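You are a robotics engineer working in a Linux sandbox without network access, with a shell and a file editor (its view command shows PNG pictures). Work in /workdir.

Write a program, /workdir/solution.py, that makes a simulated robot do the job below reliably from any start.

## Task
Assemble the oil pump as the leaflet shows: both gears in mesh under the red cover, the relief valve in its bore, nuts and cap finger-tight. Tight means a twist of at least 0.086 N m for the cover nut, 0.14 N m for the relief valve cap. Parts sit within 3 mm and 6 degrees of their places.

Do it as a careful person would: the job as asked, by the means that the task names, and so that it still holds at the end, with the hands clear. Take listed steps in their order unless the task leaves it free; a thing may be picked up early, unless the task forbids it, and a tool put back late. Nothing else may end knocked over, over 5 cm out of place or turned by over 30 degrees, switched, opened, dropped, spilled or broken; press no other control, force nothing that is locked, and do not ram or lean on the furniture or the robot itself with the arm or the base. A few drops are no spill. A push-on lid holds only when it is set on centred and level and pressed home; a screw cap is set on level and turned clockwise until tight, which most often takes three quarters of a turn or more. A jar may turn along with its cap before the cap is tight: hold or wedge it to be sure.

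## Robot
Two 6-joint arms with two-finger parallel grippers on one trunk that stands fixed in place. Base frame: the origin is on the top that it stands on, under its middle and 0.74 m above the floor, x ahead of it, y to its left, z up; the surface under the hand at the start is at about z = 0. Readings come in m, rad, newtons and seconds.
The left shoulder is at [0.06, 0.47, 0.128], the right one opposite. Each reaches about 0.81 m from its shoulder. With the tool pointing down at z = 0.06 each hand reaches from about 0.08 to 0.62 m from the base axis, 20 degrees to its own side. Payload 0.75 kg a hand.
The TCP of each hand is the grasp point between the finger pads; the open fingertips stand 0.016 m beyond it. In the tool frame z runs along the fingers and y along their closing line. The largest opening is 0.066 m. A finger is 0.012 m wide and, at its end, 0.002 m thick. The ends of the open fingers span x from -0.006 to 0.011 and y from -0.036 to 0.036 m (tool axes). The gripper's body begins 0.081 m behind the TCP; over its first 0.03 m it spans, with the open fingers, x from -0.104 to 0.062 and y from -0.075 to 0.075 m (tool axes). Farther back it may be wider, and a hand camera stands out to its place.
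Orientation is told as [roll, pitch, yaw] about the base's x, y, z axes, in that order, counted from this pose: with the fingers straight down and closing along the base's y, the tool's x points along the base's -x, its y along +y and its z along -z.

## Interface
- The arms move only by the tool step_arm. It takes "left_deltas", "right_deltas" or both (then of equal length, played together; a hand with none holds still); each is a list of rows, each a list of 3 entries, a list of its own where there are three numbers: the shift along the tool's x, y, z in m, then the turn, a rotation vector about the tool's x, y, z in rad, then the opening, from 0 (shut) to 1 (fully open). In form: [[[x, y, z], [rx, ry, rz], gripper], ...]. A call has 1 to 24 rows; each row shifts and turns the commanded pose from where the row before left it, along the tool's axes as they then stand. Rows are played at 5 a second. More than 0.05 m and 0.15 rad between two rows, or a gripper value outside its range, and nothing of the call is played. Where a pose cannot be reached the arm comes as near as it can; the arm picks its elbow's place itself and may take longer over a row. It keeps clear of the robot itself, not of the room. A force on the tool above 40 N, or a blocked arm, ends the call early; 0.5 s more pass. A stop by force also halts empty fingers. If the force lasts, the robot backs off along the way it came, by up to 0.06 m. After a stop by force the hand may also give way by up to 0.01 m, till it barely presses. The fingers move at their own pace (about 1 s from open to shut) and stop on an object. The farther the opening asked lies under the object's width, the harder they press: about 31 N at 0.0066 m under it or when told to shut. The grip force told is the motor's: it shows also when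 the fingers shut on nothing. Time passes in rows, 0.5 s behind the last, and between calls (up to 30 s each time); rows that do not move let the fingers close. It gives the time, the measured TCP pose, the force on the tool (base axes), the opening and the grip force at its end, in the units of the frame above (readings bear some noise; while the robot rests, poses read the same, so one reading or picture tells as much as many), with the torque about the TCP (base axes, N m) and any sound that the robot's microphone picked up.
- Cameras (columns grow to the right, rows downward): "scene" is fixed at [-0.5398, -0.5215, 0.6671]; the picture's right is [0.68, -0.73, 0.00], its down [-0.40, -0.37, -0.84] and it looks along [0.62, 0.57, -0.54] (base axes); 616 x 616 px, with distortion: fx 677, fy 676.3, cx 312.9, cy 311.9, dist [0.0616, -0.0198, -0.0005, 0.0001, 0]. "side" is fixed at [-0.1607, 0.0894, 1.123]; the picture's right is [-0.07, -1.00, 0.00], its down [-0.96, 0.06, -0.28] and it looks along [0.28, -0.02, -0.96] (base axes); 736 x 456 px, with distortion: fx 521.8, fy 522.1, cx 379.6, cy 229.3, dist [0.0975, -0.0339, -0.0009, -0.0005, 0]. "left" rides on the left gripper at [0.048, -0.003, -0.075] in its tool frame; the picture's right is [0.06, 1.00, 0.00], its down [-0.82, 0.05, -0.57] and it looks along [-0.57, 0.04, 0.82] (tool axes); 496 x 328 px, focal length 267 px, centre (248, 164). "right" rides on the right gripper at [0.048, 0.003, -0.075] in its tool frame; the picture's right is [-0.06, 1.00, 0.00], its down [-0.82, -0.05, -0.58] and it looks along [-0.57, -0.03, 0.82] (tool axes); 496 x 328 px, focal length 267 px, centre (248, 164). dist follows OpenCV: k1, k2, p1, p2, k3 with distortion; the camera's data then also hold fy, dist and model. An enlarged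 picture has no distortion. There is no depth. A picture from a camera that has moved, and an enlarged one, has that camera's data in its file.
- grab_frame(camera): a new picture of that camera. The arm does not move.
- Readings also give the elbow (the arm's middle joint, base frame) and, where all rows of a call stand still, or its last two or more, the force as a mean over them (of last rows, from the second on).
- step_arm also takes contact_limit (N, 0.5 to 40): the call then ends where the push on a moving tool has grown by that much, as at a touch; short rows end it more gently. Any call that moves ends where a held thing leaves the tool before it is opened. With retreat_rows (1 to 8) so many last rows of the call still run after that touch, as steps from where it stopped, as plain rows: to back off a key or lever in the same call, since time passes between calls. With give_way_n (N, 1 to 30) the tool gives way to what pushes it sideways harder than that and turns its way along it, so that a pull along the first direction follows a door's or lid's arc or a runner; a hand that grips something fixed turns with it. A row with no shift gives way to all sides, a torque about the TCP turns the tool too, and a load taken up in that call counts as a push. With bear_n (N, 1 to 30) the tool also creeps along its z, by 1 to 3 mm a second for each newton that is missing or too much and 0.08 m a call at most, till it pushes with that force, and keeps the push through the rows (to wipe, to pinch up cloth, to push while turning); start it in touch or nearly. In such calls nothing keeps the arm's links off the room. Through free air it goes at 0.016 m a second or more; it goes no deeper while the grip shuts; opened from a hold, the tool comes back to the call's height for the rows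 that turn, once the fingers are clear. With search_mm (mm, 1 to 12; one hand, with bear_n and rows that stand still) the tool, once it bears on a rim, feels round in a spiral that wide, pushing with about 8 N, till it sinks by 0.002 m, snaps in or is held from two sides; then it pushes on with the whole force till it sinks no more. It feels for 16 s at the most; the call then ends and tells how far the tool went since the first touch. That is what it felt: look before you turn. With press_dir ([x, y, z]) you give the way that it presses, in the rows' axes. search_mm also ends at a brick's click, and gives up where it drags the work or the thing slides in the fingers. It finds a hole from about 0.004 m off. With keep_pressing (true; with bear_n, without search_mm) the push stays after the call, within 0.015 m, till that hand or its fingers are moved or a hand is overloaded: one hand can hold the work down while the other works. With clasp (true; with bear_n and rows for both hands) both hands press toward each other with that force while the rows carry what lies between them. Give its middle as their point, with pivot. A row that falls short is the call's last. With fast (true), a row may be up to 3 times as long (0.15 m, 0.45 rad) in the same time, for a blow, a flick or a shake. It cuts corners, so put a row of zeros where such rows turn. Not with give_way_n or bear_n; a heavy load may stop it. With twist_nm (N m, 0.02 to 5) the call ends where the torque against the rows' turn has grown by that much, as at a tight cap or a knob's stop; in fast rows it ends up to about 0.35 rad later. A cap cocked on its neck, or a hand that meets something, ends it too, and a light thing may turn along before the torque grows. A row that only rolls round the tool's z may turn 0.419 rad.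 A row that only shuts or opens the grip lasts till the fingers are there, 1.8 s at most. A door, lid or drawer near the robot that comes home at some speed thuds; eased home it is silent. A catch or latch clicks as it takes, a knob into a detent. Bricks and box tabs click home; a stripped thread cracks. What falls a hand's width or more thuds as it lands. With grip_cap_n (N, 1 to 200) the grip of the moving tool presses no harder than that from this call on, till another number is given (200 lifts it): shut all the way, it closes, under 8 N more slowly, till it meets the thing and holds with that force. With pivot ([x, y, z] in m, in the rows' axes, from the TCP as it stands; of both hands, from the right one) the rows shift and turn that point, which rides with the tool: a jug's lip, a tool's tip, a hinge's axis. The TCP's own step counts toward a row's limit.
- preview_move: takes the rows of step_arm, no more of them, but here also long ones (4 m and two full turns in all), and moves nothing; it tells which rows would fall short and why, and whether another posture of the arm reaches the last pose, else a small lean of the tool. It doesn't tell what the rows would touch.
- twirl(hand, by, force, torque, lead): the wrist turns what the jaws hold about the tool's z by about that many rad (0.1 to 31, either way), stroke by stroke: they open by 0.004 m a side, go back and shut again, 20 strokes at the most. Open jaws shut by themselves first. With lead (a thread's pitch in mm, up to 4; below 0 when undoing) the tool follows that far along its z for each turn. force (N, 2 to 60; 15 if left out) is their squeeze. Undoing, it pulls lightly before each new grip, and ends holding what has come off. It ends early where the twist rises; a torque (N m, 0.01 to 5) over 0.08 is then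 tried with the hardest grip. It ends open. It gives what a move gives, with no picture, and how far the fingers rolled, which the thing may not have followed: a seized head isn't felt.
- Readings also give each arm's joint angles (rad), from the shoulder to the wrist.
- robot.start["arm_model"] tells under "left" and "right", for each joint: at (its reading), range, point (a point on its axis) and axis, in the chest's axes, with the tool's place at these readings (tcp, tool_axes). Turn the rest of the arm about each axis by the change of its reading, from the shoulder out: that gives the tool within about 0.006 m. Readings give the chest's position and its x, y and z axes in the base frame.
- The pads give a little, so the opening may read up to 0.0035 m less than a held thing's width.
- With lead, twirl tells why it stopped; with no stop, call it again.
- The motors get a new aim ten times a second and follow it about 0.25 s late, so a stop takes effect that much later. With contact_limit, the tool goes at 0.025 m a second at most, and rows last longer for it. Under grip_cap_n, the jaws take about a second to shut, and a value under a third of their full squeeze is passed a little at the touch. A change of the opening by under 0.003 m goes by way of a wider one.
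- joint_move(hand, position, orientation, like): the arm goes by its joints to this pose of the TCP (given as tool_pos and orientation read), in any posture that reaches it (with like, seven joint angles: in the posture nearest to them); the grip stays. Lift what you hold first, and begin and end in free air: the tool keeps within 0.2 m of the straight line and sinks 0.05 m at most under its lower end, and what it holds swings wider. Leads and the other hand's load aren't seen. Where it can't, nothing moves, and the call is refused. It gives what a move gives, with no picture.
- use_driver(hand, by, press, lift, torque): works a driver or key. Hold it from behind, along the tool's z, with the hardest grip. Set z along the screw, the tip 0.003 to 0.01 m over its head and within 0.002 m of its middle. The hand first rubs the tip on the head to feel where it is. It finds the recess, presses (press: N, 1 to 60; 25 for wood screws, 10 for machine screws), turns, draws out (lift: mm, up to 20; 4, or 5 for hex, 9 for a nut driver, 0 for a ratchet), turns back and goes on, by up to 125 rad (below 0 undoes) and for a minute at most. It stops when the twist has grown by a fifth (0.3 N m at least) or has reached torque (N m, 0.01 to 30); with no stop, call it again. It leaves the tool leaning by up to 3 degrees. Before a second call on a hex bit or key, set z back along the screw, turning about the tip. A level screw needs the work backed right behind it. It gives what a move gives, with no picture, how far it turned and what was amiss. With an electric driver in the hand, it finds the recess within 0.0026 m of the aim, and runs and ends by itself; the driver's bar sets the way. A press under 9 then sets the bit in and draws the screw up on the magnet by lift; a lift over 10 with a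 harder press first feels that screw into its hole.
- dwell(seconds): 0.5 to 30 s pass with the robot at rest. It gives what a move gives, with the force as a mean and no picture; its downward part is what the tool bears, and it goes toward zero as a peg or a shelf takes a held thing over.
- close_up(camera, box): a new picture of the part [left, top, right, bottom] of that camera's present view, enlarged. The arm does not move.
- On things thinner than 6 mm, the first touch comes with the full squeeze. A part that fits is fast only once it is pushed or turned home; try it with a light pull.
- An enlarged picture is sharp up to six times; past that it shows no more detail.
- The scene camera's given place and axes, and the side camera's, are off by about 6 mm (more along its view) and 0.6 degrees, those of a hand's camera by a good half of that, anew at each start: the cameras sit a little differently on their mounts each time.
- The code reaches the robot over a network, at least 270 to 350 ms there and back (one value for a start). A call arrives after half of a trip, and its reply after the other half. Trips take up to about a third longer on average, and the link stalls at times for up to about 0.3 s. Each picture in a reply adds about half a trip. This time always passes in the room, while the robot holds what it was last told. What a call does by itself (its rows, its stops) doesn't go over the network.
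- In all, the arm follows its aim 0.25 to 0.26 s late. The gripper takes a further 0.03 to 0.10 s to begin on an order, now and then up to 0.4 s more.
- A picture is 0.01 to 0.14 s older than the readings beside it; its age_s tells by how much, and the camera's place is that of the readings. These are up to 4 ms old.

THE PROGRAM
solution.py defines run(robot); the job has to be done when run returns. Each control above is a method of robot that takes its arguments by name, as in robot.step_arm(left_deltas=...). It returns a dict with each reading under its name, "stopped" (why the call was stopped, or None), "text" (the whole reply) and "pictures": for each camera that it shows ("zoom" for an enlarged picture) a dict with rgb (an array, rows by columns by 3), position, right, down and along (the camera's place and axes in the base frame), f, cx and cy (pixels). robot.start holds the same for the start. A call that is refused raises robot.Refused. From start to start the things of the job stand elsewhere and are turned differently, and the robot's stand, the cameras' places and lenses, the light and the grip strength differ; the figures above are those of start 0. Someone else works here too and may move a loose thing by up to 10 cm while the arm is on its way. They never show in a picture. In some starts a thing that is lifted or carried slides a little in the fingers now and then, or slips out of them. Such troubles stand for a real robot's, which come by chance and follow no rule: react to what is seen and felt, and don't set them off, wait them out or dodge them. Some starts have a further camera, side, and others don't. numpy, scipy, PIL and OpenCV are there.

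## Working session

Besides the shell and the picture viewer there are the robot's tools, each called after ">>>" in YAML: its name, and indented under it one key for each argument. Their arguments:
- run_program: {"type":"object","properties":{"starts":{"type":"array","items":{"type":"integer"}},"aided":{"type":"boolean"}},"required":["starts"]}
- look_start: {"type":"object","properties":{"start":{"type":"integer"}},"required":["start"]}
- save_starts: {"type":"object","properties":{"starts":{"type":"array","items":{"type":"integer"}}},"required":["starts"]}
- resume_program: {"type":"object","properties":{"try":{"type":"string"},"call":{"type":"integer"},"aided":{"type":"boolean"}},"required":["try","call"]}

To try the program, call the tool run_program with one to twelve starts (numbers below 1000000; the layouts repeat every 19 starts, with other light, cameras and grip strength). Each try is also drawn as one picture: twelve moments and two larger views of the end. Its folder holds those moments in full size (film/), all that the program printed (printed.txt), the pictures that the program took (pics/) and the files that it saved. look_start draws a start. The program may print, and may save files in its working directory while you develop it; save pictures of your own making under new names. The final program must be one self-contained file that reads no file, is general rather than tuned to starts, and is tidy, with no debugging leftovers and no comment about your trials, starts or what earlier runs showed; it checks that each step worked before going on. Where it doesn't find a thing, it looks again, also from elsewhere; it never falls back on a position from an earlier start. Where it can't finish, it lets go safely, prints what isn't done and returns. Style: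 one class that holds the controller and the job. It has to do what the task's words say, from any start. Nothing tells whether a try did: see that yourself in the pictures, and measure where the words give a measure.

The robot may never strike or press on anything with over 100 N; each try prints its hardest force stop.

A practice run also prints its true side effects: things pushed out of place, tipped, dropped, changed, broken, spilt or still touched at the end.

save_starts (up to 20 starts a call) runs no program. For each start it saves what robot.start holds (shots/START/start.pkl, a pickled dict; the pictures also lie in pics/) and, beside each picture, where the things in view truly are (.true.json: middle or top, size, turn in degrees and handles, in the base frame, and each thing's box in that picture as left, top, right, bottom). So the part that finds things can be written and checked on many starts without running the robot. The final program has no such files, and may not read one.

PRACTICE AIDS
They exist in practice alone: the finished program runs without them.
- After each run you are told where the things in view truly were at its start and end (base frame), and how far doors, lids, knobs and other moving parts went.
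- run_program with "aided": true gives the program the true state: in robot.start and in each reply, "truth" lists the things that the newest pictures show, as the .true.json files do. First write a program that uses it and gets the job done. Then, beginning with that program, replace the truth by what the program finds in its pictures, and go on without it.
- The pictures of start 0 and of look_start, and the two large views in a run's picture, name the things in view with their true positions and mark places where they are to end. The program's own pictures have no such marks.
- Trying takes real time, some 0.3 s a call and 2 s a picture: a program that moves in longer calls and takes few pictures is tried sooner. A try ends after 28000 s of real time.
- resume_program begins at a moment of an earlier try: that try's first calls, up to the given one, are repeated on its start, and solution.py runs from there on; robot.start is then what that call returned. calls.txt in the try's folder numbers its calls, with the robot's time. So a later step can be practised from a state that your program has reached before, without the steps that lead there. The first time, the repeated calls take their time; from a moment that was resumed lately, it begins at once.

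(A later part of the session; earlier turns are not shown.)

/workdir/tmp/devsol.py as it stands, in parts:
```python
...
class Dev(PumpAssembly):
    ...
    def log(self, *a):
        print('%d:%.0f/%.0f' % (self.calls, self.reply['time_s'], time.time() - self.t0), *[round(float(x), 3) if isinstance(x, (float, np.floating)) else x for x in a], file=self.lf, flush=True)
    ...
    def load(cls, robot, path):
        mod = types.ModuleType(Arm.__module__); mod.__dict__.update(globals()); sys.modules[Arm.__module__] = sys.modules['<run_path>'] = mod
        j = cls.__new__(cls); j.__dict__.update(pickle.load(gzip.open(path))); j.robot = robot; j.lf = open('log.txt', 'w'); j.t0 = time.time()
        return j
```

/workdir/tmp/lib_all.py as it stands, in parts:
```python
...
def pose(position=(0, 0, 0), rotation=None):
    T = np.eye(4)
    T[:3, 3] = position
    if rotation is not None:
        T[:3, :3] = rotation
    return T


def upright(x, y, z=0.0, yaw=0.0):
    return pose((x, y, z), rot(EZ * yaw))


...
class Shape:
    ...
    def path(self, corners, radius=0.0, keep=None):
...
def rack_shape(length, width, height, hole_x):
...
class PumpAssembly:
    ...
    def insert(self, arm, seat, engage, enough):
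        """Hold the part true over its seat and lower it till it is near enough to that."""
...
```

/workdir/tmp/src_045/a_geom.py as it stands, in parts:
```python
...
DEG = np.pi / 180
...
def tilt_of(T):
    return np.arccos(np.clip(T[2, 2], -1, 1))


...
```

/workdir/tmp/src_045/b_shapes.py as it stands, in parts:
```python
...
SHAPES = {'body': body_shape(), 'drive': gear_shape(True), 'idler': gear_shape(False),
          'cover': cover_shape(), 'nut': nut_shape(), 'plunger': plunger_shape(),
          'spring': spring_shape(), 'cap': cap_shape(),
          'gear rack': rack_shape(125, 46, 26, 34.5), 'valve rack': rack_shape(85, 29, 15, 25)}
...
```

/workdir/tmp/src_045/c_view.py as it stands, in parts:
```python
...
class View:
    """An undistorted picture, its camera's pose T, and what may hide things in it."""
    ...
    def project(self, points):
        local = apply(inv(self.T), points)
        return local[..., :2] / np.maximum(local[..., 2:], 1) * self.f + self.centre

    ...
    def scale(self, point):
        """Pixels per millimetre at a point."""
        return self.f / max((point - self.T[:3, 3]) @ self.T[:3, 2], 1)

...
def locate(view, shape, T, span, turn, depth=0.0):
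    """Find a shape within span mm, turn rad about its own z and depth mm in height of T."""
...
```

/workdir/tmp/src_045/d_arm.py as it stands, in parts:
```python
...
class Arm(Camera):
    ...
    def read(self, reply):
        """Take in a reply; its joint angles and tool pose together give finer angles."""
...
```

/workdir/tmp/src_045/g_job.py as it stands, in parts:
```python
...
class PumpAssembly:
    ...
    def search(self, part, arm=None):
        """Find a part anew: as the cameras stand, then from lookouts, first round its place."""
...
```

```bash
cd /workdir && sed -n 134,218p src/e_find.py; grep -n "class Calibration" -A95 src/d_arm.py; grep -n "^def locate" -A32 src/c_view.py; ls runs/047_start434693 runs/047_start434693/pics | tr '\n' ' '; ls tmp/*.py | tr '\n' ' '
```

```text
def tell_gear(view, kind, T):
    """A matched gear's kind and pose, put right where the drive's hexagon clearly tells."""
    ends = [end for end in (T, T @ pose(EZ * (TEETH_Z0 + TEETH_Z1), DOWN)) if end[2, 2] > -0.5]
    guesses = [end @ upright(0, 0, 0, tooth * np.pi / 5) for end in ends for tooth in range(5)]
    share, guess = best_top(view, SHAPES['drive'], guesses, 52, 100)
    return ('drive', guess) if share > 0.62 else (kind if share > 0.38 else 'idler', T)


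def tell_cover(view, match):
    """A match of the cover, turned over where its boss clearly tells; lying on that, it slopes."""
    cover, over, face_up = SHAPES['cover'], pose(EZ * COVER_Z, DOWN), match.T[2, 2] > 0
    T = match.T if face_up else match.T @ over
    guesses = T, T @ upright(0, 0, 0, np.pi)
    share, guess = best_top(view, cover, guesses, 20, 50)
    match.boss = share  #DBG
    if share < 0.4 and 0.12 < abs(T[2, 0]) < 0.5:
        return locate(view, cover, min(guesses, key=lambda T: T[2, 0]) @ over, 2, 0)
    return locate(view, cover, guess, 2, 0) if share > 0.6 and not face_up else match


def recognise(view, ray, parts, propped):
    """The kind of part that best explains the thing along a ray, and its match; else None.

    A part that may be propped up by another is tried at all tilts.
    """
    masks, pixel = colour_masks(view), view.project(view.T[:3, 3] + 100 * ray)
    best = -np.inf, None, None
    postures = [(part, tilt) for part in parts
                for tilt in (range(0, 181, 20) if propped else RESTS.get(part.kind, [0]))]
    for part, tilt in postures:
        shape, tries = part.shape, []
        period = 2 * np.pi if tilt % 180 else shape.period
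        for yaw in np.arange(0, period + 0.01, min(4 / shape.reach, 0.17)):
            T = part.resting(tilt, yaw)
            height = part.middle(T)[2]
            guess = upright(*view.on_plane(pixel, height)[:2]) @ T
            score, shift = view.slide(shape, guess, 6 + shape.reach / 2, 0.4 + shape.reach / 60)
            tries.append((score, upright(*view.on_plane(pixel + shift, height)[:2]) @ T))
        for score, T in sorted(tries, key=lambda t: -t[0])[:2]:
            if score < 0.2:
                break
            match = right_way_round(view, shape, locate(view, shape, T, 3, 1.3 if tilt else 0))
            if match.share > 0.57 and abs(tilt_of(match.T) - tilt * DEG) < 0.25:
                fill, area = overlap(view, masks, shape, match.T)
                merit = 2 * score + match.share + fill
                rank = merit + np.log(match.share * match.count * (area + 1) ** 2) - tilt / 600
                match.parts = score, match.share, fill, merit  #DBG
                if merit > 1.8 and rank > best[0]:
                    best = rank, part.kind, match
    _, kind, match = best
    if kind in GEARS:
        parts = match.parts  #DBG
        kind, T = tell_gear(view, kind, match.T)
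        match = refine(SHAPES[kind], T, [view], [10, 10, 10, 0.1, 0.1, 0.1], (0.6, 0.4, 0.3))
        match.parts = parts  #DBG
    return kind, match


def guesses_on(view, body, part):
    """The likeliest poses, at any tilt, of a part that may have come to lie on the body."""
    bare, middle, tries = copy.copy(view), apply(body.T, (0, 10, DECK_Z + 12)), []
    bare.blockers = [(shape, T) for shape, T in view.blockers if shape is not body.shape]
    for tilt in np.arange(0, 181, 15) * DEG:
        for axis in ring(tilt, corners=int(30 * np.sin(tilt)) + 1):
            T = pose(rotation=rot(np.r_[axis, 0]) @ body.T[:3, :3])
            T = pose(middle - part.middle(T)) @ T
            score, shift = bare.slide(part.shape, T, body.shape.reach, 0.4 + part.shape.reach / 60)
            tries.append((score, view.swing(middle, shift) @ T))
    tries.sort(key=lambda t: -t[0])
    return [locate(bare, part.shape, T, 3, 0.33).T for _, T in tries[:12]]


def open_beyond(view, arm):
    """Whether the bright room, and no dim wall, shows beyond the bench's end beside an arm."""
    def brightness(near, far, rank):
        points = np.array([arm.base + x * EX + y * arm.outward
                           for x in range(120, 200, 5) for y in range(near, far, 5)])
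        u, v = view.project(points[view.open_to(points)]).astype(int).T
        return np.log(np.percentile(np.r_[view.rgb[v, u, 0], 0], rank) + 6.0)

    view.contrast = brightness(200, 330, 90) - brightness(-30, 60, 60)  #DBG
    return brightness(200, 330, 90) - brightness(-30, 60, 60) > 0.5


223:class Calibration:
224-    """Estimates the errors of all arms and cameras from what they have seen.
225-
226-    A landmark is a part that stands upright on the table, at an unknown x, y and yaw.
227-    """
228-
229-    def __init__(self, cameras):
230-        self.cameras = cameras
231-        self.landmarks = []
232-        self.sightings = []
233-        self.finger_sightings = []
234-        ends = np.cumsum([len(camera.errors) for camera in cameras])
235-        self.columns = {c: np.arange(end - len(c.errors), end) for c, end in zip(cameras, ends)}
236-        self.doubt = np.concatenate([camera.doubt for camera in cameras])
237-        self.spread = np.diag(self.doubt ** 2)
238-
239-    def add_landmark(self, T):
240-        self.landmarks.append(np.r_[T[:2, 3], yaw_of(T)])
241-        return len(self.landmarks) - 1
242-
243-    def landmark(self, index):
244-        x, y, yaw = self.landmarks[index]
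245-        return upright(x, y, 0, yaw)
246-
247-    @staticmethod
248-    def weights(match, eye, size):
249-        """Whitening matrix for a match, allowing for flaws of the model and of the arm."""
250-        ray = np.r_[match.T[:3, 3] - eye[:3, 3], 0, 0, 0] * 0.12 / size
251-        spread = np.linalg.inv(match.information + np.diag([1e-4] * 3 + [0.1] * 3))
252-        flaws = np.outer(ray, ray) + np.diag([0.3] * 3 + [0.002 + 0.08 / size] * 3) ** 2
253-        return np.linalg.inv(np.linalg.cholesky(2 * spread + flaws))
254-
255-    def add(self, camera, eye, match, size, index):
256-        """Take in a match; it opens a new landmark unless it agrees with that of this index."""
257-        weights = self.weights(match, eye, size)
258-        if index is not None:
259-            misfit = between(match.T, self.landmark(index))
260-            spread = self.expected(camera, index) + np.linalg.inv(weights.T @ weights)
261-            if misfit @ np.linalg.solve(spread, misfit) > 40:
262-                index = None
263-        if index is None:
264-            index = self.add_landmark(match.T)
265-        self.sightings.append((camera, camera.q, inv(eye) @ match.T, weights, index))
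266-        self.solve()
267-        return index
268-
269-    def add_fingers(self, arm, match):
270-        weights = self.weights(match, arm.lens(), 40)
271-        self.finger_sightings.append((arm, inv(arm.lens()) @ match.T, weights))
272-        self.solve()
273-
274-    def slopes(self, camera, q, point, index):
275-        which = np.r_[self.columns[camera], len(self.doubt) + 3 * index + np.arange(3)]
276-        return which, np.c_[camera.slopes(q, point), -np.eye(6)[:, [0, 1, 5]]]
277-
278-    def expected(self, camera, index):
279-        """The covariance of a landmark's pose as this camera would see it now."""
280-        which, slopes = self.slopes(camera, camera.q, self.landmark(index)[:3, 3], index)
281-        return slopes @ self.spread[np.ix_(which, which)] @ slopes.T
282-
283-    def solve(self, rounds=2):
284-        loose = np.zeros(3 * len(self.landmarks))
285-        prior = np.r_[self.doubt ** -2, loose + 1e-4]
286-        for _ in range(rounds):
287-            terms = []
288-            for arm, seen, weights in self.finger_sightings:
289-                slopes = np.eye(6)
290-                slopes[:3, 3:] = np.cross(np.eye(3), -arm.lens()[:3, 3]).T
291-                misfit = between(arm.lens() @ seen, np.eye(4))
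292-                terms.append((self.columns[arm][:6], slopes, misfit, weights))
293-            for camera, q, seen, weights, index in self.sightings:
294-                T = camera.eye(q) @ seen
295-                misfit = between(T, self.landmark(index))
296-                terms.append((*self.slopes(camera, q, T[:3, 3], index), misfit, weights))
297-            normal = np.diag(prior)
298-            pull = -prior * np.concatenate([camera.errors for camera in self.cameras] + [loose])
299-            for which, slopes, misfit, weights in terms:
300-                slopes, misfit = weights @ slopes, weights @ misfit
301-                trust = 1 / np.sqrt(1 + misfit @ misfit / 12)
302-                normal[np.ix_(which, which)] += trust * slopes.T @ slopes
303-                pull[which] += trust * slopes.T @ misfit
304-            self.spread = np.linalg.inv(normal)
305-            step = self.spread @ pull
306-            for camera in self.cameras:
307-                camera.errors += step[self.columns[camera]]
308-            for landmark, change in zip(self.landmarks, step[len(self.doubt):].reshape(-1, 3)):
309-                landmark += change
310-
311-
182:def locate(view, shape, T, span, turn, depth=0.0):
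183-    """Find a shape within span mm, turn rad about its own z and depth mm in height of T."""
184-    turn, step = min(turn, shape.period / 2), min(2.4 / shape.reach, 0.17)
185-    tries = []
186-    for k in range(-round(turn / step), round(turn / step) + 1):
187-        for level in range(-round(depth / 8), round(depth / 8) + 1):
188-            guess = raised(T @ upright(0, 0, 0, k * step), 8 * level)
189-            tries.append((*view.slide(shape, guess, span, 0.9 if shape.reach > 30 else 0.5), guess))
190-    matches = []
191-    for _, shift, guess in sorted(tries, key=lambda t: -t[0])[:2]:
192-        guess = view.swing(apply(T, EZ * shape.height / 2), shift) @ guess
193-        spans = (3, 2, 1.2, 0.6, 0.4, 0.3)[shape.reach < 30:]
194-        matches.append(refine(shape, guess, [view], [10, 10, 10, 0.1, 0.1, 0.1], spans))
195-    return max(matches, key=lambda match: match.share)
196-
197-
198-def right_way_round(view, shape, match):
199-    """A match, or the one half a turn from it where that is clearly better."""
200-    if shape.period < 2 * np.pi:
201-        return match
202-    turned = locate(view, shape, match.T @ upright(0, 0, 0, np.pi), 2, 0)
203-    return turned if turned.share > match.share + 0.07 else match
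204-
205-
runs/047_start434693: calls.txt film film.png log.txt moves.pkl pics printed.txt solution.py state_51.pkl.gz state_61.pkl.gz state_72.pkl.gz v001_found_cover.jpg v002_found_gearrack.jpg v003_found_nut.jpg v004_found_nut.jpg v005_found_spring.jpg v006_found_body.jpg v007_found_drive.jpg v008_found_idler.jpg v009_found_cap.jpg v010_found_plunger.jpg v011_found_valverack.jpg v012_look_body.jpg v013_look_idler.jpg v014_look_cap.jpg v015_look_plunger.jpg v016_look_cover.jpg v017_look_drive.jpg v018_look_plunger.jpg v019_look_body.jpg v020_look_idler.jpg v021_look_nut.jpg v022_look_spring.jpg v023_look_body.jpg v024_look_idler.jpg v025_look_plunger.jpg v026_look_nut.jpg v027_look_nut.jpg v028_look_nut.jpg v029_look_nut.jpg wall_left.pkl wall_right.pkl  runs/047_start434693/pics: 000_left.json 000_left.png 000_right.json 000_right.png 000_scene.json 000_scene.png 000_side.json 000_side.png 001_zoom.json 001_zoom.png 007_zoom.json 007_zoom.png 008_zoom.json 008_zoom.png 009_zoom.json 009_zoom.png 010_zoom.json 010_zoom.png 011_zoom.json 011_zoom.png 012_zoom.json 012_zoom.png 014_zoom.json 014_zoom.png 015_zoom.json 015_zoom.png 016_zoom.json 016_zoom.png 018_zoom.json 018_zoom.png 019_zoom.json 019_zoom.png 021_zoom.json 021_zoom.png 022_zoom.json 022_zoom.png 024_zoom.json 024_zoom.png 025_zoom.json 025_zoom.png 026_zoom.json 026_zoom.png 027_zoom.json 027_zoom.png 031_zoom.json 031_zoom.png 032_zoom.json 032_zoom.png 034_zoom.json 034_zoom.png 035_zoom.json 035_zoom.png 038_zoom.json 038_zoom.png 039_zoom.json 039_zoom.png 040_zoom.json 040_zoom.png 044_zoom.json 044_zoom.png 050_zoom.json 050_zoom.png 051_zoom.json 051_zoom.png 052_zoom.json 052_zoom.png 053_zoom.json 053_zoom.png 056_zoom.json 056_zoom.png 057_zoom.json 057_zoom.png 058_zoom.json 058_zoom.png 062_zoom.json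 062_zoom.png 065_zoom.json 065_zoom.png 069_zoom.json 069_zoom.png 071_zoom.json 071_zoom.png 081_zoom.json 081_zoom.png 085_zoom.json 085_zoom.png tmp/a.py tmp/aud.py tmp/before_wrap.py tmp/cand_038.py tmp/cand_041.py tmp/cand_046.py tmp/devsol.py tmp/e.py tmp/e1.py tmp/e10.py tmp/e2.py tmp/e3.py tmp/e4.py tmp/e5.py tmp/e6.py tmp/e7.py tmp/e8.py tmp/e9.py tmp/f_try.py tmp/good_036.py tmp/good_042.py tmp/lib_all.py tmp/lint.py tmp/slips.py 
```

```bash
cd /workdir && grep -h -A1 "found_valve rack\|found_gear rack" runs/04[0-5]*/log.txt runs/03[7-9]*/log.txt | grep -v '^--' | paste - - | sed -E 's/^[^ ]+ #[0-9]+ //; s/tilt.*found by/by/' | sort | cut -c1-120 | awk '{k=$1" "$2; print}' | head -130
```

```text
found_gear rack share 0.618 456 T [  51.61 -235.58    0.01] yaw 90.6 by side [0.46 0.62 0.96 2.49]
found_gear rack share 0.636 456 T [196.16 277.85   0.01] yaw 90.0 by side [0.48 0.64 1.   2.6 ]
found_gear rack share 0.638 456 T [199.49 293.58   0.02] yaw 90.5 by side [0.44 0.64 0.99 2.51]
found_gear rack share 0.647 456 T [  50.15 -240.21    0.01] yaw 90.1 by side [0.46 0.65 0.96 2.53]
found_gear rack share 0.651 456 T [202.53 184.56   0.01] yaw 89.9 by side [0.43 0.65 1.   2.52]
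found_gear rack share 0.651 456 T [204.04 194.31   0.01] yaw 90.2 by side [0.44 0.65 1.   2.53]
found_gear rack share 0.656 456 T [203.87 187.11   0.01] yaw 89.9 by side [0.45 0.66 1.   2.56]
found_gear rack share 0.656 456 T [205.92 195.07  -0.1 ] yaw 89.7 by side [0.41 0.66 1.   2.48]
found_gear rack share 0.658 456 T [195.49 295.82  -0.02] yaw 90.1 by side [0.44 0.66 0.97 2.51]
found_gear rack share 0.662 456 T [193.73 187.93   0.07] yaw 90.1 by side [0.44 0.66 1.   2.54]
found_gear rack share 0.664 452 T [203.55 182.4    0.01] yaw 89.6 by side [0.47 0.66 1.   2.6 ]
found_gear rack share 0.665 439 T [202.28 196.59  -0.03] yaw 90.4 by side [0.46 0.67 1.   2.59]
found_gear rack share 0.665 451 T [199.61 190.07   0.02] yaw 89.9 by side [0.47 0.67 1.   2.61]
found_gear rack share 0.667 456 T [198.41 187.1    0.01] yaw 90.2 by side [0.46 0.67 1.   2.59]
found_gear rack share 0.667 456 T [199.35 289.1    0.02] yaw 90.0 by side [0.46 0.67 0.98 2.56]
found_gear rack share 0.667 456 T [199.35 289.13   0.02] yaw 90.0 by side [0.46 0.67 0.98 2.56]
found_gear rack share 0.667 456 T [201.59 193.9    0.01] yaw 90.1 by side [0.46 0.67 0.97 2.56]
found_gear rack share 0.671 456 T [198.29 195.91  -0.02] yaw 90.4 by side [0.41 0.67 0.97 2.45]
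found_gear rack share 0.674 439 T [196.7  192.35   0.  ] yaw 90.1 by side [0.49 0.67 1.   2.66]
found_gear rack share 0.674 439 T [196.72 192.38   0.  ] yaw 90.1 by side [0.49 0.67 1.   2.66]
found_gear rack share 0.68 456 T [191.26 286.96   0.02] yaw 90.1 by side [0.46 0.68 1.   2.61]
found_gear rack share 0.682 456 T [181.68 192.01   0.01] yaw 90.3 by side [0.47 0.68 0.97 2.58]
found_gear rack share 0.694 405 T [195.54 188.43   0.01] yaw 89.6 by side [0.51 0.69 0.95 2.66]
found_gear rack share 0.694 405 T [200.63 186.69   0.03] yaw 89.3 by side [0.43 0.69 1.   2.54]
found_gear rack share 0.695 406 T [191.85 194.75   0.06] yaw 88.5 by side [0.48 0.69 1.   2.65]
found_gear rack share 0.695 439 T [190.16 293.17   0.11] yaw 90.3 by side [0.48 0.69 1.   2.66]
found_gear rack share 0.695 456 T [197.63 191.58  -0.04] yaw 90.0 by side [0.45 0.7  1.   2.59]
found_gear rack share 0.696 404 T [204.32 188.89   0.06] yaw 90.0 by side [0.53 0.7  1.   2.75]
found_gear rack share 0.697 439 T [190.16 293.19   0.11] yaw 90.3 by side [0.48 0.7  1.   2.66]
found_gear rack share 0.697 456 T [199.09 290.98   0.02] yaw 90.2 by side [0.49 0.7  0.97 2.64]
found_gear rack share 0.698 427 T [208.16 290.91  -0.01] yaw 89.7 by side [0.52 0.7  0.99 2.72]
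found_gear rack share 0.7 456 T [202.32 290.95   0.04] yaw 90.1 by side [0.46 0.7  0.96 2.58]
found_gear rack share 0.7 456 T [213.11 183.77   0.02] yaw 89.9 by side [0.45 0.7  0.96 2.56]
found_gear rack share 0.701 405 T [191.45 198.95   0.01] yaw 90.0 by side [0.47 0.7  1.   2.64]
found_gear rack share 0.704 422 T [201.52 245.79  -0.1 ] yaw 90.3 by side [0.48 0.7  1.   2.66]
found_gear rack share 0.704 439 T [199.46 292.12   0.07] yaw 89.9 by side [0.48 0.7  0.99 2.65]
found_gear rack share 0.704 439 T [200.27 194.2    0.03] yaw 90.0 by side [0.48 0.7  1.   2.66]
found_gear rack share 0.704 456 T [  49.98 -239.89    0.03] yaw 90.4 by side [0.48 0.7  1.   2.66]
found_gear rack share 0.706 405 T [194.45 196.21  -0.01] yaw 90.0 by side [0.49 0.71 1.   2.69]
found_gear rack share 0.708 439 T [202.72 281.81  -0.03] yaw 89.1 by side [0.41 0.71 0.92 2.44]
found_gear rack share 0.713 425 T [  53.73 -242.86   -0.01] yaw 89.8 by side [0.48 0.71 1.   2.67]
found_gear rack share 0.714 405 T [199.77 243.8    0.11] yaw 90.3 by side [0.54 0.71 1.   2.8 ]
found_gear rack share 0.714 405 T [199.82 195.43   0.02] yaw 89.8 by side [0.47 0.71 1.   2.64]
found_gear rack share 0.718 439 T [  53.18 -240.13    0.09] yaw 90.2 by side [0.47 0.72 1.   2.66]
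found_gear rack share 0.718 439 T [  55.55 -242.11    0.08] yaw 90.2 by side [0.47 0.72 1.   2.66]
found_gear rack share 0.719 456 T [190.66 164.58   0.09] yaw 89.7 by scene [0.5  0.72 0.98 2.71]
found_gear rack share 0.722 421 T [194.68 291.24   0.18] yaw 90.1 by side [0.51 0.72 0.95 2.69]
found_gear rack share 0.723 455 T [202.9  192.4    0.03] yaw 91.0 by side [0.46 0.72 0.99 2.63]
found_gear rack share 0.724 456 T [203.32 293.03   0.01] yaw 90.1 by side [0.43 0.72 1.   2.57]
found_gear rack share 0.726 405 T [196.04 189.21   0.02] yaw 90.3 by side [0.49 0.73 0.96 2.68]
found_gear rack share 0.726 456 T [200.25 288.58  -0.05] yaw 90.0 by side [0.46 0.73 1.   2.65]
found_gear rack share 0.728 404 T [195.32 288.22   0.  ] yaw 90.0 by side [0.55 0.73 0.97 2.81]
found_gear rack share 0.73 422 T [203.98 285.96   0.01] yaw 89.7 by side [0.51 0.73 1.   2.75]
found_gear rack share 0.73 455 T [  55.18 -238.7     0.12] yaw 90.5 by side [0.51 0.73 0.98 2.73]
found_gear rack share 0.735 422 T [201.12 193.35   0.02] yaw 90.2 by side [0.5  0.73 0.97 2.71]
found_gear rack share 0.735 456 T [193.91 296.94  -0.05] yaw 90.1 by side [0.46 0.73 0.96 2.61]
found_gear rack share 0.745 404 T [202.68 199.56   0.01] yaw 89.8 by side [0.57 0.75 0.95 2.83]
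found_gear rack share 0.746 456 T [  43.33 -230.57    0.02] yaw 90.3 by side [0.43 0.75 0.97 2.58]
found_gear rack share 0.752 456 T [  50.25 -239.13    0.02] yaw 90.6 by side [0.48 0.75 1.   2.7 ]
found_gear rack share 0.757 457 T [  48.95 -240.99    0.02] yaw 90.1 by side [0.46 0.76 1.   2.67]
found_gear rack share 0.759 456 T [194.09 289.12  -0.01] yaw 90.0 by side [0.44 0.76 1.   2.63]
found_gear rack share 0.763 422 T [210.59 292.72   0.  ] yaw 89.6 by side [0.44 0.76 0.99 2.62]
found_gear rack share 0.763 456 T [206.02 284.16   0.01] yaw 90.6 by side [0.4  0.76 0.91 2.48]
found_gear rack share 0.768 422 T [210.99 292.32  -0.07] yaw 90.1 by side [0.5  0.77 0.98 2.75]
found_gear rack share 0.77 405 T [207.53 288.85   0.05] yaw 90.4 by side [0.55 0.77 1.   2.86]
found_gear rack share 0.771 458 T [211.72 293.64   0.03] yaw 89.9 by side [0.42 0.77 1.   2.62]
found_gear rack share 0.774 456 T [  49.23 -237.99    0.01] yaw 90.2 by side [0.42 0.77 1.   2.61]
found_gear rack share 0.787 413 T [199.5  293.33   0.02] yaw 89.8 by side [0.47 0.79 1.   2.72]
found_gear rack share 0.794 456 T [201.65 286.35   0.01] yaw 89.9 by side [0.44 0.79 0.99 2.66]
found_gear rack share 0.798 456 T [185.45 296.4   -0.02] yaw 90.0 by side [0.43 0.8  0.97 2.63]
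found_gear rack share 0.806 439 T [  51.48 -239.11    0.03] yaw 89.7 by side [0.49 0.81 0.96 2.75]
found_gear rack share 0.807 404 T [200.94 194.42   0.02] yaw 89.7 by side [0.44 0.81 0.96 2.64]
found_gear rack share 0.81 443 T [192.22 184.39   0.02] yaw 89.7 by side [0.5  0.81 1.   2.8 ]
found_gear rack share 0.819 404 T [194.98 288.02   0.03] yaw 90.2 by side [0.45 0.82 0.99 2.71]
found_gear rack share 0.825 458 T [192.51 301.2   -0.01] yaw 89.9 by side [0.49 0.83 1.   2.8 ]
found_gear rack share 0.839 422 T [192.45 287.89  -0.01] yaw 90.0 by side [0.45 0.84 0.99 2.72]
found_gear rack share 0.853 457 T [  57.22 -243.93   -0.  ] yaw 90.1 by side [0.49 0.85 0.97 2.8 ]
found_gear rack share 0.855 456 T [194.5  194.68  -0.  ] yaw 91.2 by side [0.46 0.86 1.   2.78]
found_gear rack share 0.86 456 T [199.14 237.89  -0.05] yaw 90.6 by side [0.41 0.86 1.   2.67]
found_gear rack share 0.873 440 T [202.73 198.27  -0.01] yaw 90.5 by side [0.46 0.87 0.96 2.76]
found_gear rack share 0.875 439 T [204.23 287.57   0.04] yaw 89.7 by side [0.47 0.87 0.98 2.79]
found_gear rack share 0.886 404 T [197.5  301.05  -0.06] yaw 89.0 by side [0.46 0.89 1.   2.81]
found_gear rack share 0.891 458 T [  61.52 -249.24   -0.  ] yaw 89.9 by side [0.43 0.89 0.96 2.72]
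found_gear rack share 0.899 405 T [202.25 292.61  -0.11] yaw 89.7 by side [0.53 0.9  0.96 2.91]
found_gear rack share 0.899 456 T [196.38 295.92   0.03] yaw 89.6 by side [0.49 0.9  0.98 2.86]
found_gear rack share 0.901 444 T [193.18 289.97  -0.01] yaw 89.9 by side [0.49 0.9  1.   2.89]
found_gear rack share 0.904 439 T [198.19 290.75   0.03] yaw 89.8 by side [0.48 0.9  0.97 2.82]
found_gear rack share 0.911 405 T [207.18 188.8   -0.03] yaw 89.9 by side [0.56 0.91 0.99 3.02]
found_valve rack share 0.579 290 T [ 205.5  -127.83   -0.01] yaw 90.2 by side [0.45 0.58 0.93 2.42]
found_valve rack share 0.587 322 T [ 193.74 -226.42    0.02] yaw 90.0 by side [0.45 0.59 0.99 2.46]
found_valve rack share 0.593 290 T [ 205.9  -130.49    0.  ] yaw 89.7 by side [0.48 0.59 0.92 2.48]
found_valve rack share 0.596 322 T [ 195.48 -219.41   -0.  ] yaw 89.9 by side [0.42 0.6  0.94 2.38]
found_valve rack share 0.597 305 T [ 197.55 -128.99   -0.03] yaw 90.7 by side [0.45 0.6  0.94 2.44]
found_valve rack share 0.6 290 T [ 191.19 -227.37   -0.  ] yaw 89.9 by side [0.39 0.6  0.96 2.35]
found_valve rack share 0.603 302 T [ 197.63 -124.87   -0.01] yaw 89.6 by side [0.4  0.6  0.96 2.37]
found_valve rack share 0.607 290 T [ 195.93 -222.56    0.02] yaw 88.7 by side [0.41 0.61 0.87 2.3 ]
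found_valve rack share 0.607 290 T [ 201.92 -217.74   -0.  ] yaw 90.0 by side [0.4  0.61 0.98 2.39]
found_valve rack share 0.612 322 T [ 203.73 -227.29    0.01] yaw 89.4 by side [0.41 0.61 0.94 2.37]
found_valve rack share 0.617 290 T [ 195.92 -222.59    0.02] yaw 88.7 by side [0.41 0.62 0.87 2.31]
found_valve rack share 0.617 290 T [ 202.54 -228.35    0.05] yaw 89.7 by side [0.45 0.62 1.   2.51]
found_valve rack share 0.617 290 T [ 209.89 -228.17    0.06] yaw 90.1 by side [0.46 0.62 0.99 2.53]
found_valve rack share 0.621 290 T [ 197.43 -225.36    0.03] yaw 89.0 by side [0.47 0.62 1.   2.57]
found_valve rack share 0.634 290 T [ 198.55 -220.85    0.03] yaw 88.6 by side [0.43 0.63 0.99 2.49]
found_valve rack share 0.634 290 T [ 206.26 -128.35   -0.02] yaw 89.8 by side [0.41 0.63 0.93 2.4 ]
found_valve rack share 0.634 322 T [ 212.9  -120.      0.04] yaw 89.0 by side [0.43 0.63 0.99 2.49]
found_valve rack share 0.637 292 T [ 196.75 -224.46    0.03] yaw 88.4 by side [0.43 0.64 1.   2.49]
found_valve rack share 0.637 322 T [ 190.71 -228.61    0.05] yaw 88.5 by side [0.41 0.64 0.99 2.45]
found_valve rack share 0.638 290 T [ 202.25 -171.52   -0.  ] yaw 90.3 by side [0.46 0.64 0.95 2.52]
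found_valve rack share 0.643 322 T [ 186.95 -218.11    0.04] yaw 88.9 by side [0.45 0.64 0.98 2.51]
found_valve rack share 0.648 321 T [ 195.73 -124.46    0.03] yaw 89.4 by side [0.36 0.65 0.95 2.32]
found_valve rack share 0.652 322 T [ 192.45 -108.49    0.04] yaw 88.8 by side [0.39 0.65 0.98 2.42]
found_valve rack share 0.659 290 T [ 177.03 -224.26    0.02] yaw 90.3 by side [0.36 0.66 1.   2.36]
found_valve rack share 0.659 311 T [ 65.07 164.27   0.05] yaw 88.7 by side [0.4  0.66 1.   2.46]
found_valve rack share 0.665 322 T [ 189.33 -214.61    0.01] yaw 88.8 by side [0.43 0.66 0.94 2.47]
found_valve rack share 0.67 291 T [ 43.38 182.27  -0.04] yaw 89.8 by side [0.4  0.67 0.99 2.47]
found_valve rack share 0.67 321 T [ 199.18 -120.93   -0.  ] yaw 89.1 by side [0.42 0.67 0.99 2.49]
found_valve rack share 0.671 307 T [ 200.47 -211.14    0.01] yaw 89.9 by side [0.48 0.67 0.97 2.61]
found_valve rack share 0.671 322 T [ 195.78 -223.48    0.01] yaw 89.2 by side [0.43 0.67 0.99 2.52]
found_valve rack share 0.675 308 T [ 48.32 173.88   0.06] yaw 88.9 by side [0.42 0.68 0.99 2.51]
found_valve rack share 0.676 290 T [ 191.57 -124.66    0.02] yaw 88.7 by side [0.41 0.68 0.99 2.48]
found_valve rack share 0.676 321 T [ 193.62 -225.6    -0.02] yaw 89.6 by side [0.4  0.68 0.99 2.46]
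found_valve rack share 0.678 320 T [ 194.41 -124.12   -0.01] yaw 92.9 by side [0.43 0.68 0.9  2.44]
found_valve rack share 0.682 292 T [ 191.53 -220.49    0.02] yaw 88.5 by side [0.43 0.68 0.99 2.54]
found_valve rack share 0.683 271 T [ 201.32 -170.31    0.03] yaw 90.4 by side [0.5  0.68 1.   2.67]
found_valve rack share 0.683 290 T [ 191.59 -124.7     0.02] yaw 88.7 by side [0.41 0.68 0.99 2.49]
found_valve rack share 0.686 312 T [ 187.17 -114.22    0.04] yaw 89.2 by side [0.43 0.69 0.96 2.51]
found_valve rack share 0.69 290 T [ 207.35 -129.46   -0.  ] yaw 89.9 by side [0.47 0.69 1.   2.63]
found_valve rack share 0.694 304 T [ 48.43 174.7    0.06] yaw 88.9 by side [0.42 0.69 0.99 2.53]
found_valve rack share 0.695 321 T [ 56.25 172.87   0.04] yaw 89.2 by side [0.42 0.69 0.99 2.53]
found_valve rack share 0.696 322 T [ 203.07 -219.16    0.05] yaw 89.3 by side [0.42 0.7  0.99 2.52]
```

```bash
cd /workdir && sed -n 1,60p src/c_view.py; cat runs/046_start434693/pics/199_zoom.json; cat src/[a-y]_*.py > tmp/lib_all.py; cat > tmp/r1.py <<'E'
import sys, json; sys.path.insert(0,'tmp')
from lib_all import *
from PIL import Image
np.set_printoptions(precision=2, suppress=True, linewidth=200)
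def view(f):
    j=json.load(open(f+'.json')); j['rgb']=np.array(Image.open(f+'.png').convert('RGB'))
    T=pose(np.array(j['position'])*1000, np.c_[j['right'],j['down'],j['along']])
    return View(j,T,[])
if __name__=='__main__':
    for n in (189,199,209,220,231,244,259,261,271,278,287,50,56,10,11,25):
        v=view('runs/046_start434693/pics/%03d_zoom'%n)
        out=[]
        for dims in ((85,29,15,25),(84,28,14,25),(84,28,15,25),(84,28,12,25),(86,30,14,25)):
            s=rack_shape(*dims)
            m=locate(v,s,upright(200,-226,0,np.pi/2),25,0.1,10)
            out.append('%.2f/%d %s'%(m.share,m.count,m.T[:3,3].round()))
        print(n,*out,sep=' | ')
E
time python3 tmp/r1.py
```

```text
# -------------------------------------------------------------------- vision

def camera_pose(picture):
    axes = np.c_[picture['right'], picture['down'], picture['along']]
    return pose(np.array(picture['position']) * 1000, rot(rotvec(axes)))


class View:
    """An undistorted picture, its camera's pose T, and what may hide things in it."""
    BINS = 12

    def __init__(self, picture, T, blockers=()):
        self.rgb = np.ascontiguousarray(picture['rgb'])
        self.f = picture['f']
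        self.centre = np.array([picture['cx'], picture['cy']]) - 0.5
        self.size = np.array(self.rgb.shape[1::-1])
        self.T = T
        self.blockers = list(blockers)
        self.cache = {}

    def moved(self, T):
        """The same view, told in another frame."""
        other = copy.copy(self)
        other.T, other.blockers = T @ self.T, [(blocker, T @ at) for blocker, at in self.blockers]
        return other

    def project(self, points):
        local = apply(inv(self.T), points)
        return local[..., :2] / np.maximum(local[..., 2:], 1) * self.f + self.centre

    def rays(self, pixels):
        flat = (np.asarray(pixels, float) - self.centre) / self.f
        return unit(np.concatenate([flat, np.ones_like(flat[..., :1])], -1)) @ self.T[:3, :3].T

    def on_plane(self, pixels, z):
        rays = self.rays(pixels)
        return self.T[:3, 3] + rays * (z - self.T[2, 3]) / np.minimum(rays[..., 2:], -1e-3)

    def scale(self, point):
        """Pixels per millimetre at a point."""
        return self.f / max((point - self.T[:3, 3]) @ self.T[:3, 2], 1)

    def gradients(self, shrink=1.0):
        """Colour gradients along the columns and the rows, relative to the brightness nearby."""
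        if shrink not in self.cache:
            image = self.rgb.astype(np.float32)
            if shrink > 1:
                image = cv2.resize(image, None, fx=1 / shrink, fy=1 / shrink,
                                   interpolation=cv2.INTER_AREA)
            image = cv2.GaussianBlur(image, (0, 0), 0.9 if shrink == 1 else 0.7)
            grey = image.mean(2)
            gain = 12.5 / (cv2.GaussianBlur(grey, (0, 0), 8)[..., None] + 30)
            image += image - grey[..., None]
            self.cache[shrink] = [cv2.Sobel(image, -1, *d) * gain for d in ((1, 0), (0, 1))]
        return self.cache[shrink]

    def edge_maps(self, shrink):
        """For each direction of an edge's normal, how well such an edge fits near each pixel."""
        if ('maps', shrink) not in self.cache:
            gx, gy = self.gradients(shrink)
{"position": [0.1129, -0.2389, 0.1523], "right": [-0.1784, 0.9817, -0.067], "down": [0.7403, 0.1788, 0.648], "along": [0.6481, 0.0661, -0.7587], "f": 428.7, "cx": 237.6, "cy": 263.2, "age_s": 0.045}189 | 0.57/229 [ 206. -221.    9.] | 0.55/228 [ 203. -221.   11.] | 0.58/226 [ 205. -221.   10.] | 0.64/215 [ 205. -221.   14.] | 0.57/228 [ 206. -221.    9.]
199 | 0.74/292 [ 210. -228.    1.] | 0.81/286 [ 206. -229.    8.] | 0.79/288 [ 207. -229.    7.] | 0.80/284 [ 205. -229.   11.] | 0.77/294 [ 212. -227.   -1.]
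209 | 0.85/311 [ 206. -234.    7.] | 0.70/305 [ 204. -236.   13.] | 0.69/307 [ 205. -234.    7.] | 0.67/303 [ 203. -236.   16.] | 0.87/314 [ 207. -233.    5.]
220 | 0.83/167 [ 208. -240.   12.] | 0.82/164 [ 208. -241.   18.] | 0.82/164 [ 208. -241.   17.] | 0.61/196 [ 205. -230.   -2.] | 0.85/174 [ 208. -237.    8.]
231 | 0.80/283 [ 209. -230.    6.] | 0.69/303 [ 207. -229.   11.] | 0.69/305 [ 207. -229.   10.] | 0.66/301 [ 206. -229.   13.] | 0.84/286 [ 210. -230.    4.]
244 | 0.80/142 [ 211. -234.    6.] | 0.74/140 [ 210. -233.    9.] | 0.74/140 [ 210. -233.    8.] | 0.74/140 [ 210. -233.   11.] | 0.80/143 [ 211. -234.    5.]
259 | 0.87/201 [ 207. -219.   15.] | 0.88/200 [ 206. -219.   17.] | 0.86/201 [ 206. -219.   16.] | 0.79/200 [ 205. -219.   19.] | 0.83/201 [ 208. -219.   14.]
261 | 0.84/293 [ 207. -221.   11.] | 0.77/286 [ 204. -222.   17.] | 0.76/289 [ 205. -222.   15.] | 0.76/284 [ 204. -222.   19.] | 0.81/294 [ 208. -220.   10.]
271 | 0.73/149 [ 210. -228.   11.] | 0.70/147 [ 209. -226.   16.] | 0.70/147 [ 209. -226.   15.] | 0.70/147 [ 209. -227.   18.] | 0.78/152 [ 210. -230.    7.]
278 | 0.86/309 [ 206. -235.    8.] | 0.65/303 [ 205. -235.   10.] | 0.65/305 [ 205. -235.    9.] | 0.74/295 [ 206. -235.   14.] | 0.88/311 [ 207. -234.    6.]
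287 | 0.82/163 [ 208. -239.   12.] | 0.60/191 [ 206. -231.   -4.] | 0.82/161 [ 207. -241.   16.] | 0.60/191 [ 206. -231.   -2.] | 0.85/169 [ 208. -237.    8.]
50 | 0.83/283 [ 216. -232.   19.] | 0.86/287 [ 214. -232.   23.] | 0.84/279 [ 214. -232.   23.] | 0.84/277 [ 212. -232.   26.] | 0.84/287 [ 218. -233.   16.]
56 | 0.78/181 [ 206. -246.  -18.] | 0.79/173 [ 210. -245.   -6.] | 0.79/176 [ 209. -245.  -10.] | 0.80/167 [ 212. -244.    1.] | 0.97/149 [ 216. -245.    9.]
10 | 0.60/321 [ 185. -214.   35.] | 0.60/287 [ 187. -221.   16.] | 0.59/287 [ 187. -222.   13.] | 0.59/300 [ 188. -221.    1.] | 0.64/314 [ 186. -216.   26.]
11 | 0.67/290 [ 187. -223.   12.] | 0.65/297 [ 190. -226.  -17.] | 0.56/287 [ 187. -221.   15.] | 0.63/311 [ 190. -226.  -16.] | 0.76/307 [ 187. -214.   34.]
25 | 0.61/321 [ 185. -213.   36.] | 0.60/287 [ 187. -221.   15.] | 0.61/287 [ 187. -222.   13.] | 0.65/286 [ 186. -219.   24.] | 0.68/314 [ 186. -216.   28.]
real	0m4.162s
user	0m4.220s
sys	0m0.099s
```

```bash
cd /workdir && for d in runs/04[0-5]*/ runs/03[0-9]*/; do [ -f $d/log.txt ] && grep -q "LEAFLET side" $d/log.txt && (grep -A1 "found_valve rack" $d/log.txt | sed -n 2p | awk '{print $4}' ; grep -q "found_valve rack" $d/log.txt || echo never); done | sort | uniq -c; cat > tmp/r2.py <<'E'
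from r1 import *
print({k:s.reach for k,s in SHAPES.items()})
vs=[view('runs/046_start434693/pics/%03d_zoom'%n) for n in (199,209,231,261,278,50,10,11,25)]
for dims in ((85,29,15,25),(86,30,14,25),(86,30,15,25),(86,30,13,25),(86,30,12,25),(85,30,14,25),(87,31,14,25),(86,31,14,25),(86,30,14,25.5),(86,30,14,24.5),(88,31,14,26),(86,29,14,25)):
    s=rack_shape(*dims)
    r=[locate(v,s,upright(200,-226,0,np.pi/2),25,0.1,10) for v in vs]
    print(dims,np.array([m.share for m in r]),round(np.mean([m.share for m in r]),3),np.array([m.T[2,3] for m in r]).round(),np.array([tilt_of(m.T)/DEG for m in r]).round())
E
python3 tmp/r2.py
```

```text
      2 scene
    146 side
{'body': 70, 'drive': 21, 'idler': 21, 'cover': 59, 'nut': 10, 'plunger': 7.5, 'spring': 6.5, 'cap': 16, 'gear rack': 65.5, 'valve rack': 45.5}
(85, 29, 15, 25) [0.74 0.85 0.8  0.84 0.86 0.83 0.6  0.67 0.61] 0.755 [ 1.  7.  6. 11.  8. 19. 35. 12. 36.] [11.  7.  7.  9.  7. 12.  7. 14.  7.]
(86, 30, 14, 25) [0.77 0.87 0.84 0.81 0.88 0.84 0.64 0.76 0.68] 0.786 [-1.  5.  4. 10.  6. 16. 26. 34. 28.] [10.  7.  7.  8.  7. 12.  4.  6.  4.]
(86, 30, 15, 25) [0.66 0.86 0.82 0.81 0.88 0.84 0.66 0.7  0.66] 0.765 [ 5.  4.  3.  8.  5. 15. 23. 32. 24.] [ 6.  7.  8.  8.  7. 13.  4.  6.  4.]
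(86, 30, 13, 25) [0.77 0.86 0.82 0.82 0.87 0.85 0.65 0.79 0.67] 0.787 [ 1.  7.  5. 12.  7. 16. 33. 44. 31.] [ 9.  6.  6.  7.  6. 11.  3.  6.  4.]
(86, 30, 12, 25) [0.77 0.86 0.81 0.83 0.87 0.84 0.67 0.81 0.69] 0.792 [ 6.  8.  7. 13.  8. 18. 37. 45. 39.] [ 7.  6.  6.  6.  6. 10.  2.  6.  2.]
(85, 30, 14, 25) [0.67 0.86 0.84 0.81 0.87 0.86 0.76 0.82 0.75] 0.804 [ 7.  6.  5. 10.  7. 17. 39. 46. 40.] [ 5.  6.  8.  8.  6. 12.  4.  7.  4.]
(87, 31, 14, 25) [0.64 0.8  0.78 0.76 0.8  0.83 0.71 0.81 0.72] 0.761 [ 5.  2.  0.  6.  2. 12. 19. 20. 19.] [ 5.  6.  8.  8.  5. 12.  4.  3.  3.]
(86, 31, 14, 25) [0.69 0.77 0.8  0.78 0.8  0.84 0.73 0.8  0.73] 0.772 [ 6.  1. -0.  6.  3. 13. 25. 26. 26.] [ 4.  6.  7.  8.  5. 11.  5.  4.  5.]
(86, 30, 14, 25.5) [0.76 0.86 0.86 0.82 0.87 0.89 0.7  0.7  0.68] 0.793 [-0.  5.  4. 10.  6. 15. 27. 35. 28.] [10.  7.  7.  8.  7. 12.  4.  5.  4.]
(86, 30, 14, 24.5) [0.77 0.81 0.79 0.74 0.83 0.82 0.59 0.71 0.58] 0.738 [-0.  5.  4. 10.  6. 17. 27. 40. 23.] [10.  7.  7.  8.  7. 13.  7.  6.  7.]
(88, 31, 14, 26) [0.69 0.87 0.85 0.81 0.87 0.9  0.74 0.77 0.74] 0.804 [ 3.  1.  0.  6.  2.  8. 11. 16. 11.] [ 5.  6.  7.  7.  6. 11.  2.  2.  2.]
(86, 29, 14, 25) [0.79 0.81 0.76 0.8  0.77 0.84 0.55 0.65 0.59] 0.728 [ 5.  7.  8. 12.  8. 18. 23. 28. 26.] [10.  7.  6.  9.  7. 13.  5.  4.  5.]
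```

```bash
cd /workdir && sed -i 's/^for dims in .*/for dims in ((88,31,14,26),(88,31,12,26),(88,32,14,26),(90,32,14,26.5),(90,32,12,26.5),(90,32,14,27),(90,32,15,26.5),(92,32.5,14,27)):/' tmp/r2.py && python3 tmp/r2.py; cat > tmp/r3.py <<'E'
from r1 import *
import glob,re
rows=[]
for d in sorted(glob.glob('runs/043_*'))+sorted(glob.glob('runs/044_*')):
    t=open(d+'/log.txt').read()
    m=re.search(r'found_valve rack share \S+ \d+ T \[\s*(\S+)\s+(\S+)\s+(\S+)\s*\] yaw (\S+)',t)
    if not m: continue
    T=upright(float(m[1]),float(m[2]),0,float(m[4])*DEG)
    best=None
    for f in sorted(glob.glob(d+'/pics/0[01]*_zoom.png')):
        v=view(f[:-4])
        if v.T[2,3]<900: continue
        off=np.linalg.norm(v.project(T[:3,3])-v.size/2)
        if v.scale(T[:3,3])>1.5 and (best is None or off<best[0]): best=off,v
    if not best or best[0]>80: continue
    r=[locate(best[1],rack_shape(*dims),T,6,0.03) for dims in ((85,29,15,25),(88,31,14,26),(90,32,14,26.5))]
    rows.append([m.share for m in r]+[m.T[2,3] for m in r])
rows=np.array(rows); print(rows.round(2)); print(rows.mean(0), rows.min(0))
E
python3 tmp/r3.py
```

```text
{'body': 70, 'drive': 21, 'idler': 21, 'cover': 59, 'nut': 10, 'plunger': 7.5, 'spring': 6.5, 'cap': 16, 'gear rack': 65.5, 'valve rack': 45.5}
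(88, 31, 14, 26) [0.69 0.87 0.85 0.81 0.87 0.9  0.74 0.77 0.74] 0.804 [ 3.  1.  0.  6.  2.  8. 11. 16. 11.] [ 5.  6.  7.  7.  6. 11.  2.  2.  2.]
(88, 31, 12, 26) [0.82 0.86 0.86 0.82 0.86 0.88 0.72 0.76 0.72] 0.812 [ 4.  4.  3. 10.  5. 11. 18. 23. 19.] [5. 5. 6. 5. 5. 9. 1. 1. 1.]
(88, 32, 14, 26) [0.69 0.75 0.78 0.75 0.78 0.88 0.8  0.78 0.79] 0.777 [ 3. -2. -4.  3. -1.  6.  9. -3.  9.] [ 3.  6.  7.  7.  5. 11.  6.  5.  6.]
(90, 32, 14, 26.5) [0.66 0.87 0.8  0.74 0.85 0.9  0.75 0.8  0.76] 0.791 [ -0.  -2.  -4.   3.  -2.   1. -13. -14.  19.] [ 4.  6.  7.  7.  5. 11.  3.  2.  7.]
(90, 32, 12, 26.5) [0.79 0.86 0.82 0.8  0.85 0.88 0.72 0.79 0.73] 0.805 [ 1. -0. -1.  7.  0.  4. -5. -7. -6.] [4. 4. 5. 4. 4. 9. 2. 1. 2.]
(90, 32, 14, 27) [0.68 0.84 0.81 0.79 0.85 0.9  0.75 0.83 0.76] 0.8 [ -1.  -3.  -4.   3.  -3.   1.  18. -13.  17.] [ 3.  6.  7.  7.  5. 11.  7.  2.  7.]
(90, 32, 15, 26.5) [0.66 0.86 0.78 0.74 0.85 0.88 0.73 0.8  0.76] 0.784 [ -1.  -4.  -5.   1.  -3.   1.  15. -18.  16.] [ 4.  6.  8.  8.  6. 12.  7.  3.  7.]
(92, 32.5, 14, 27) [0.73 0.87 0.82 0.79 0.85 0.88 0.75 0.78 0.77] 0.804 [-10.  -6.  -6.   2.  -5.  -4.   2.   5.   3.] [ 8.  6.  6.  6.  5. 11.  7.  8.  8.]
[[  0.69   0.79   0.78  39.16   3.67 -18.91]
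 [  0.74   0.84   0.83  25.04   0.81 -19.39]
 [  0.85   0.9    0.89  51.8   17.83  -3.8 ]
 [  0.87   0.83   0.83  37.89  -1.27 -24.41]
 [  0.64   0.77   0.8   10.62   8.   -11.46]
 [  0.62   0.79   0.84  38.94   9.34 -13.5 ]
 [  0.81   0.79   0.77  45.35  -3.86 -28.35]
 [  0.92   0.9    0.87  48.87  11.01 -10.25]
 [  0.83   0.84   0.83  29.42  -3.28 -23.63]
 [  0.57   0.64   0.62  16.77  19.1   -3.78]
 [  0.61   0.77   0.79   9.9   14.61  -6.44]
 [  0.45   0.64   0.63  -6.23  26.67   5.38]
 [  0.88   0.89   0.87  47.29   9.85 -13.62]
 [  0.87   0.84   0.85  38.04   5.74 -17.06]
 [  0.78   0.84   0.81  34.24  -3.15 -27.35]
 [  0.71   0.88   0.88  47.06  17.15  -7.89]
 [  0.52   0.64   0.64   0.7   16.69  -4.5 ]
 [  0.64   0.83   0.76  25.47   3.31 -19.57]
 [  0.89   0.87   0.85  38.13  -0.62 -24.75]
 [  0.69   0.85   0.82  36.82  20.73  -2.59]
 [  0.92   0.9    0.87  48.88  11.07 -10.24]]
[  0.74   0.81   0.8   31.63   8.73 -13.62] [  0.45   0.64   0.62  -6.23  -3.86 -28.35]
```

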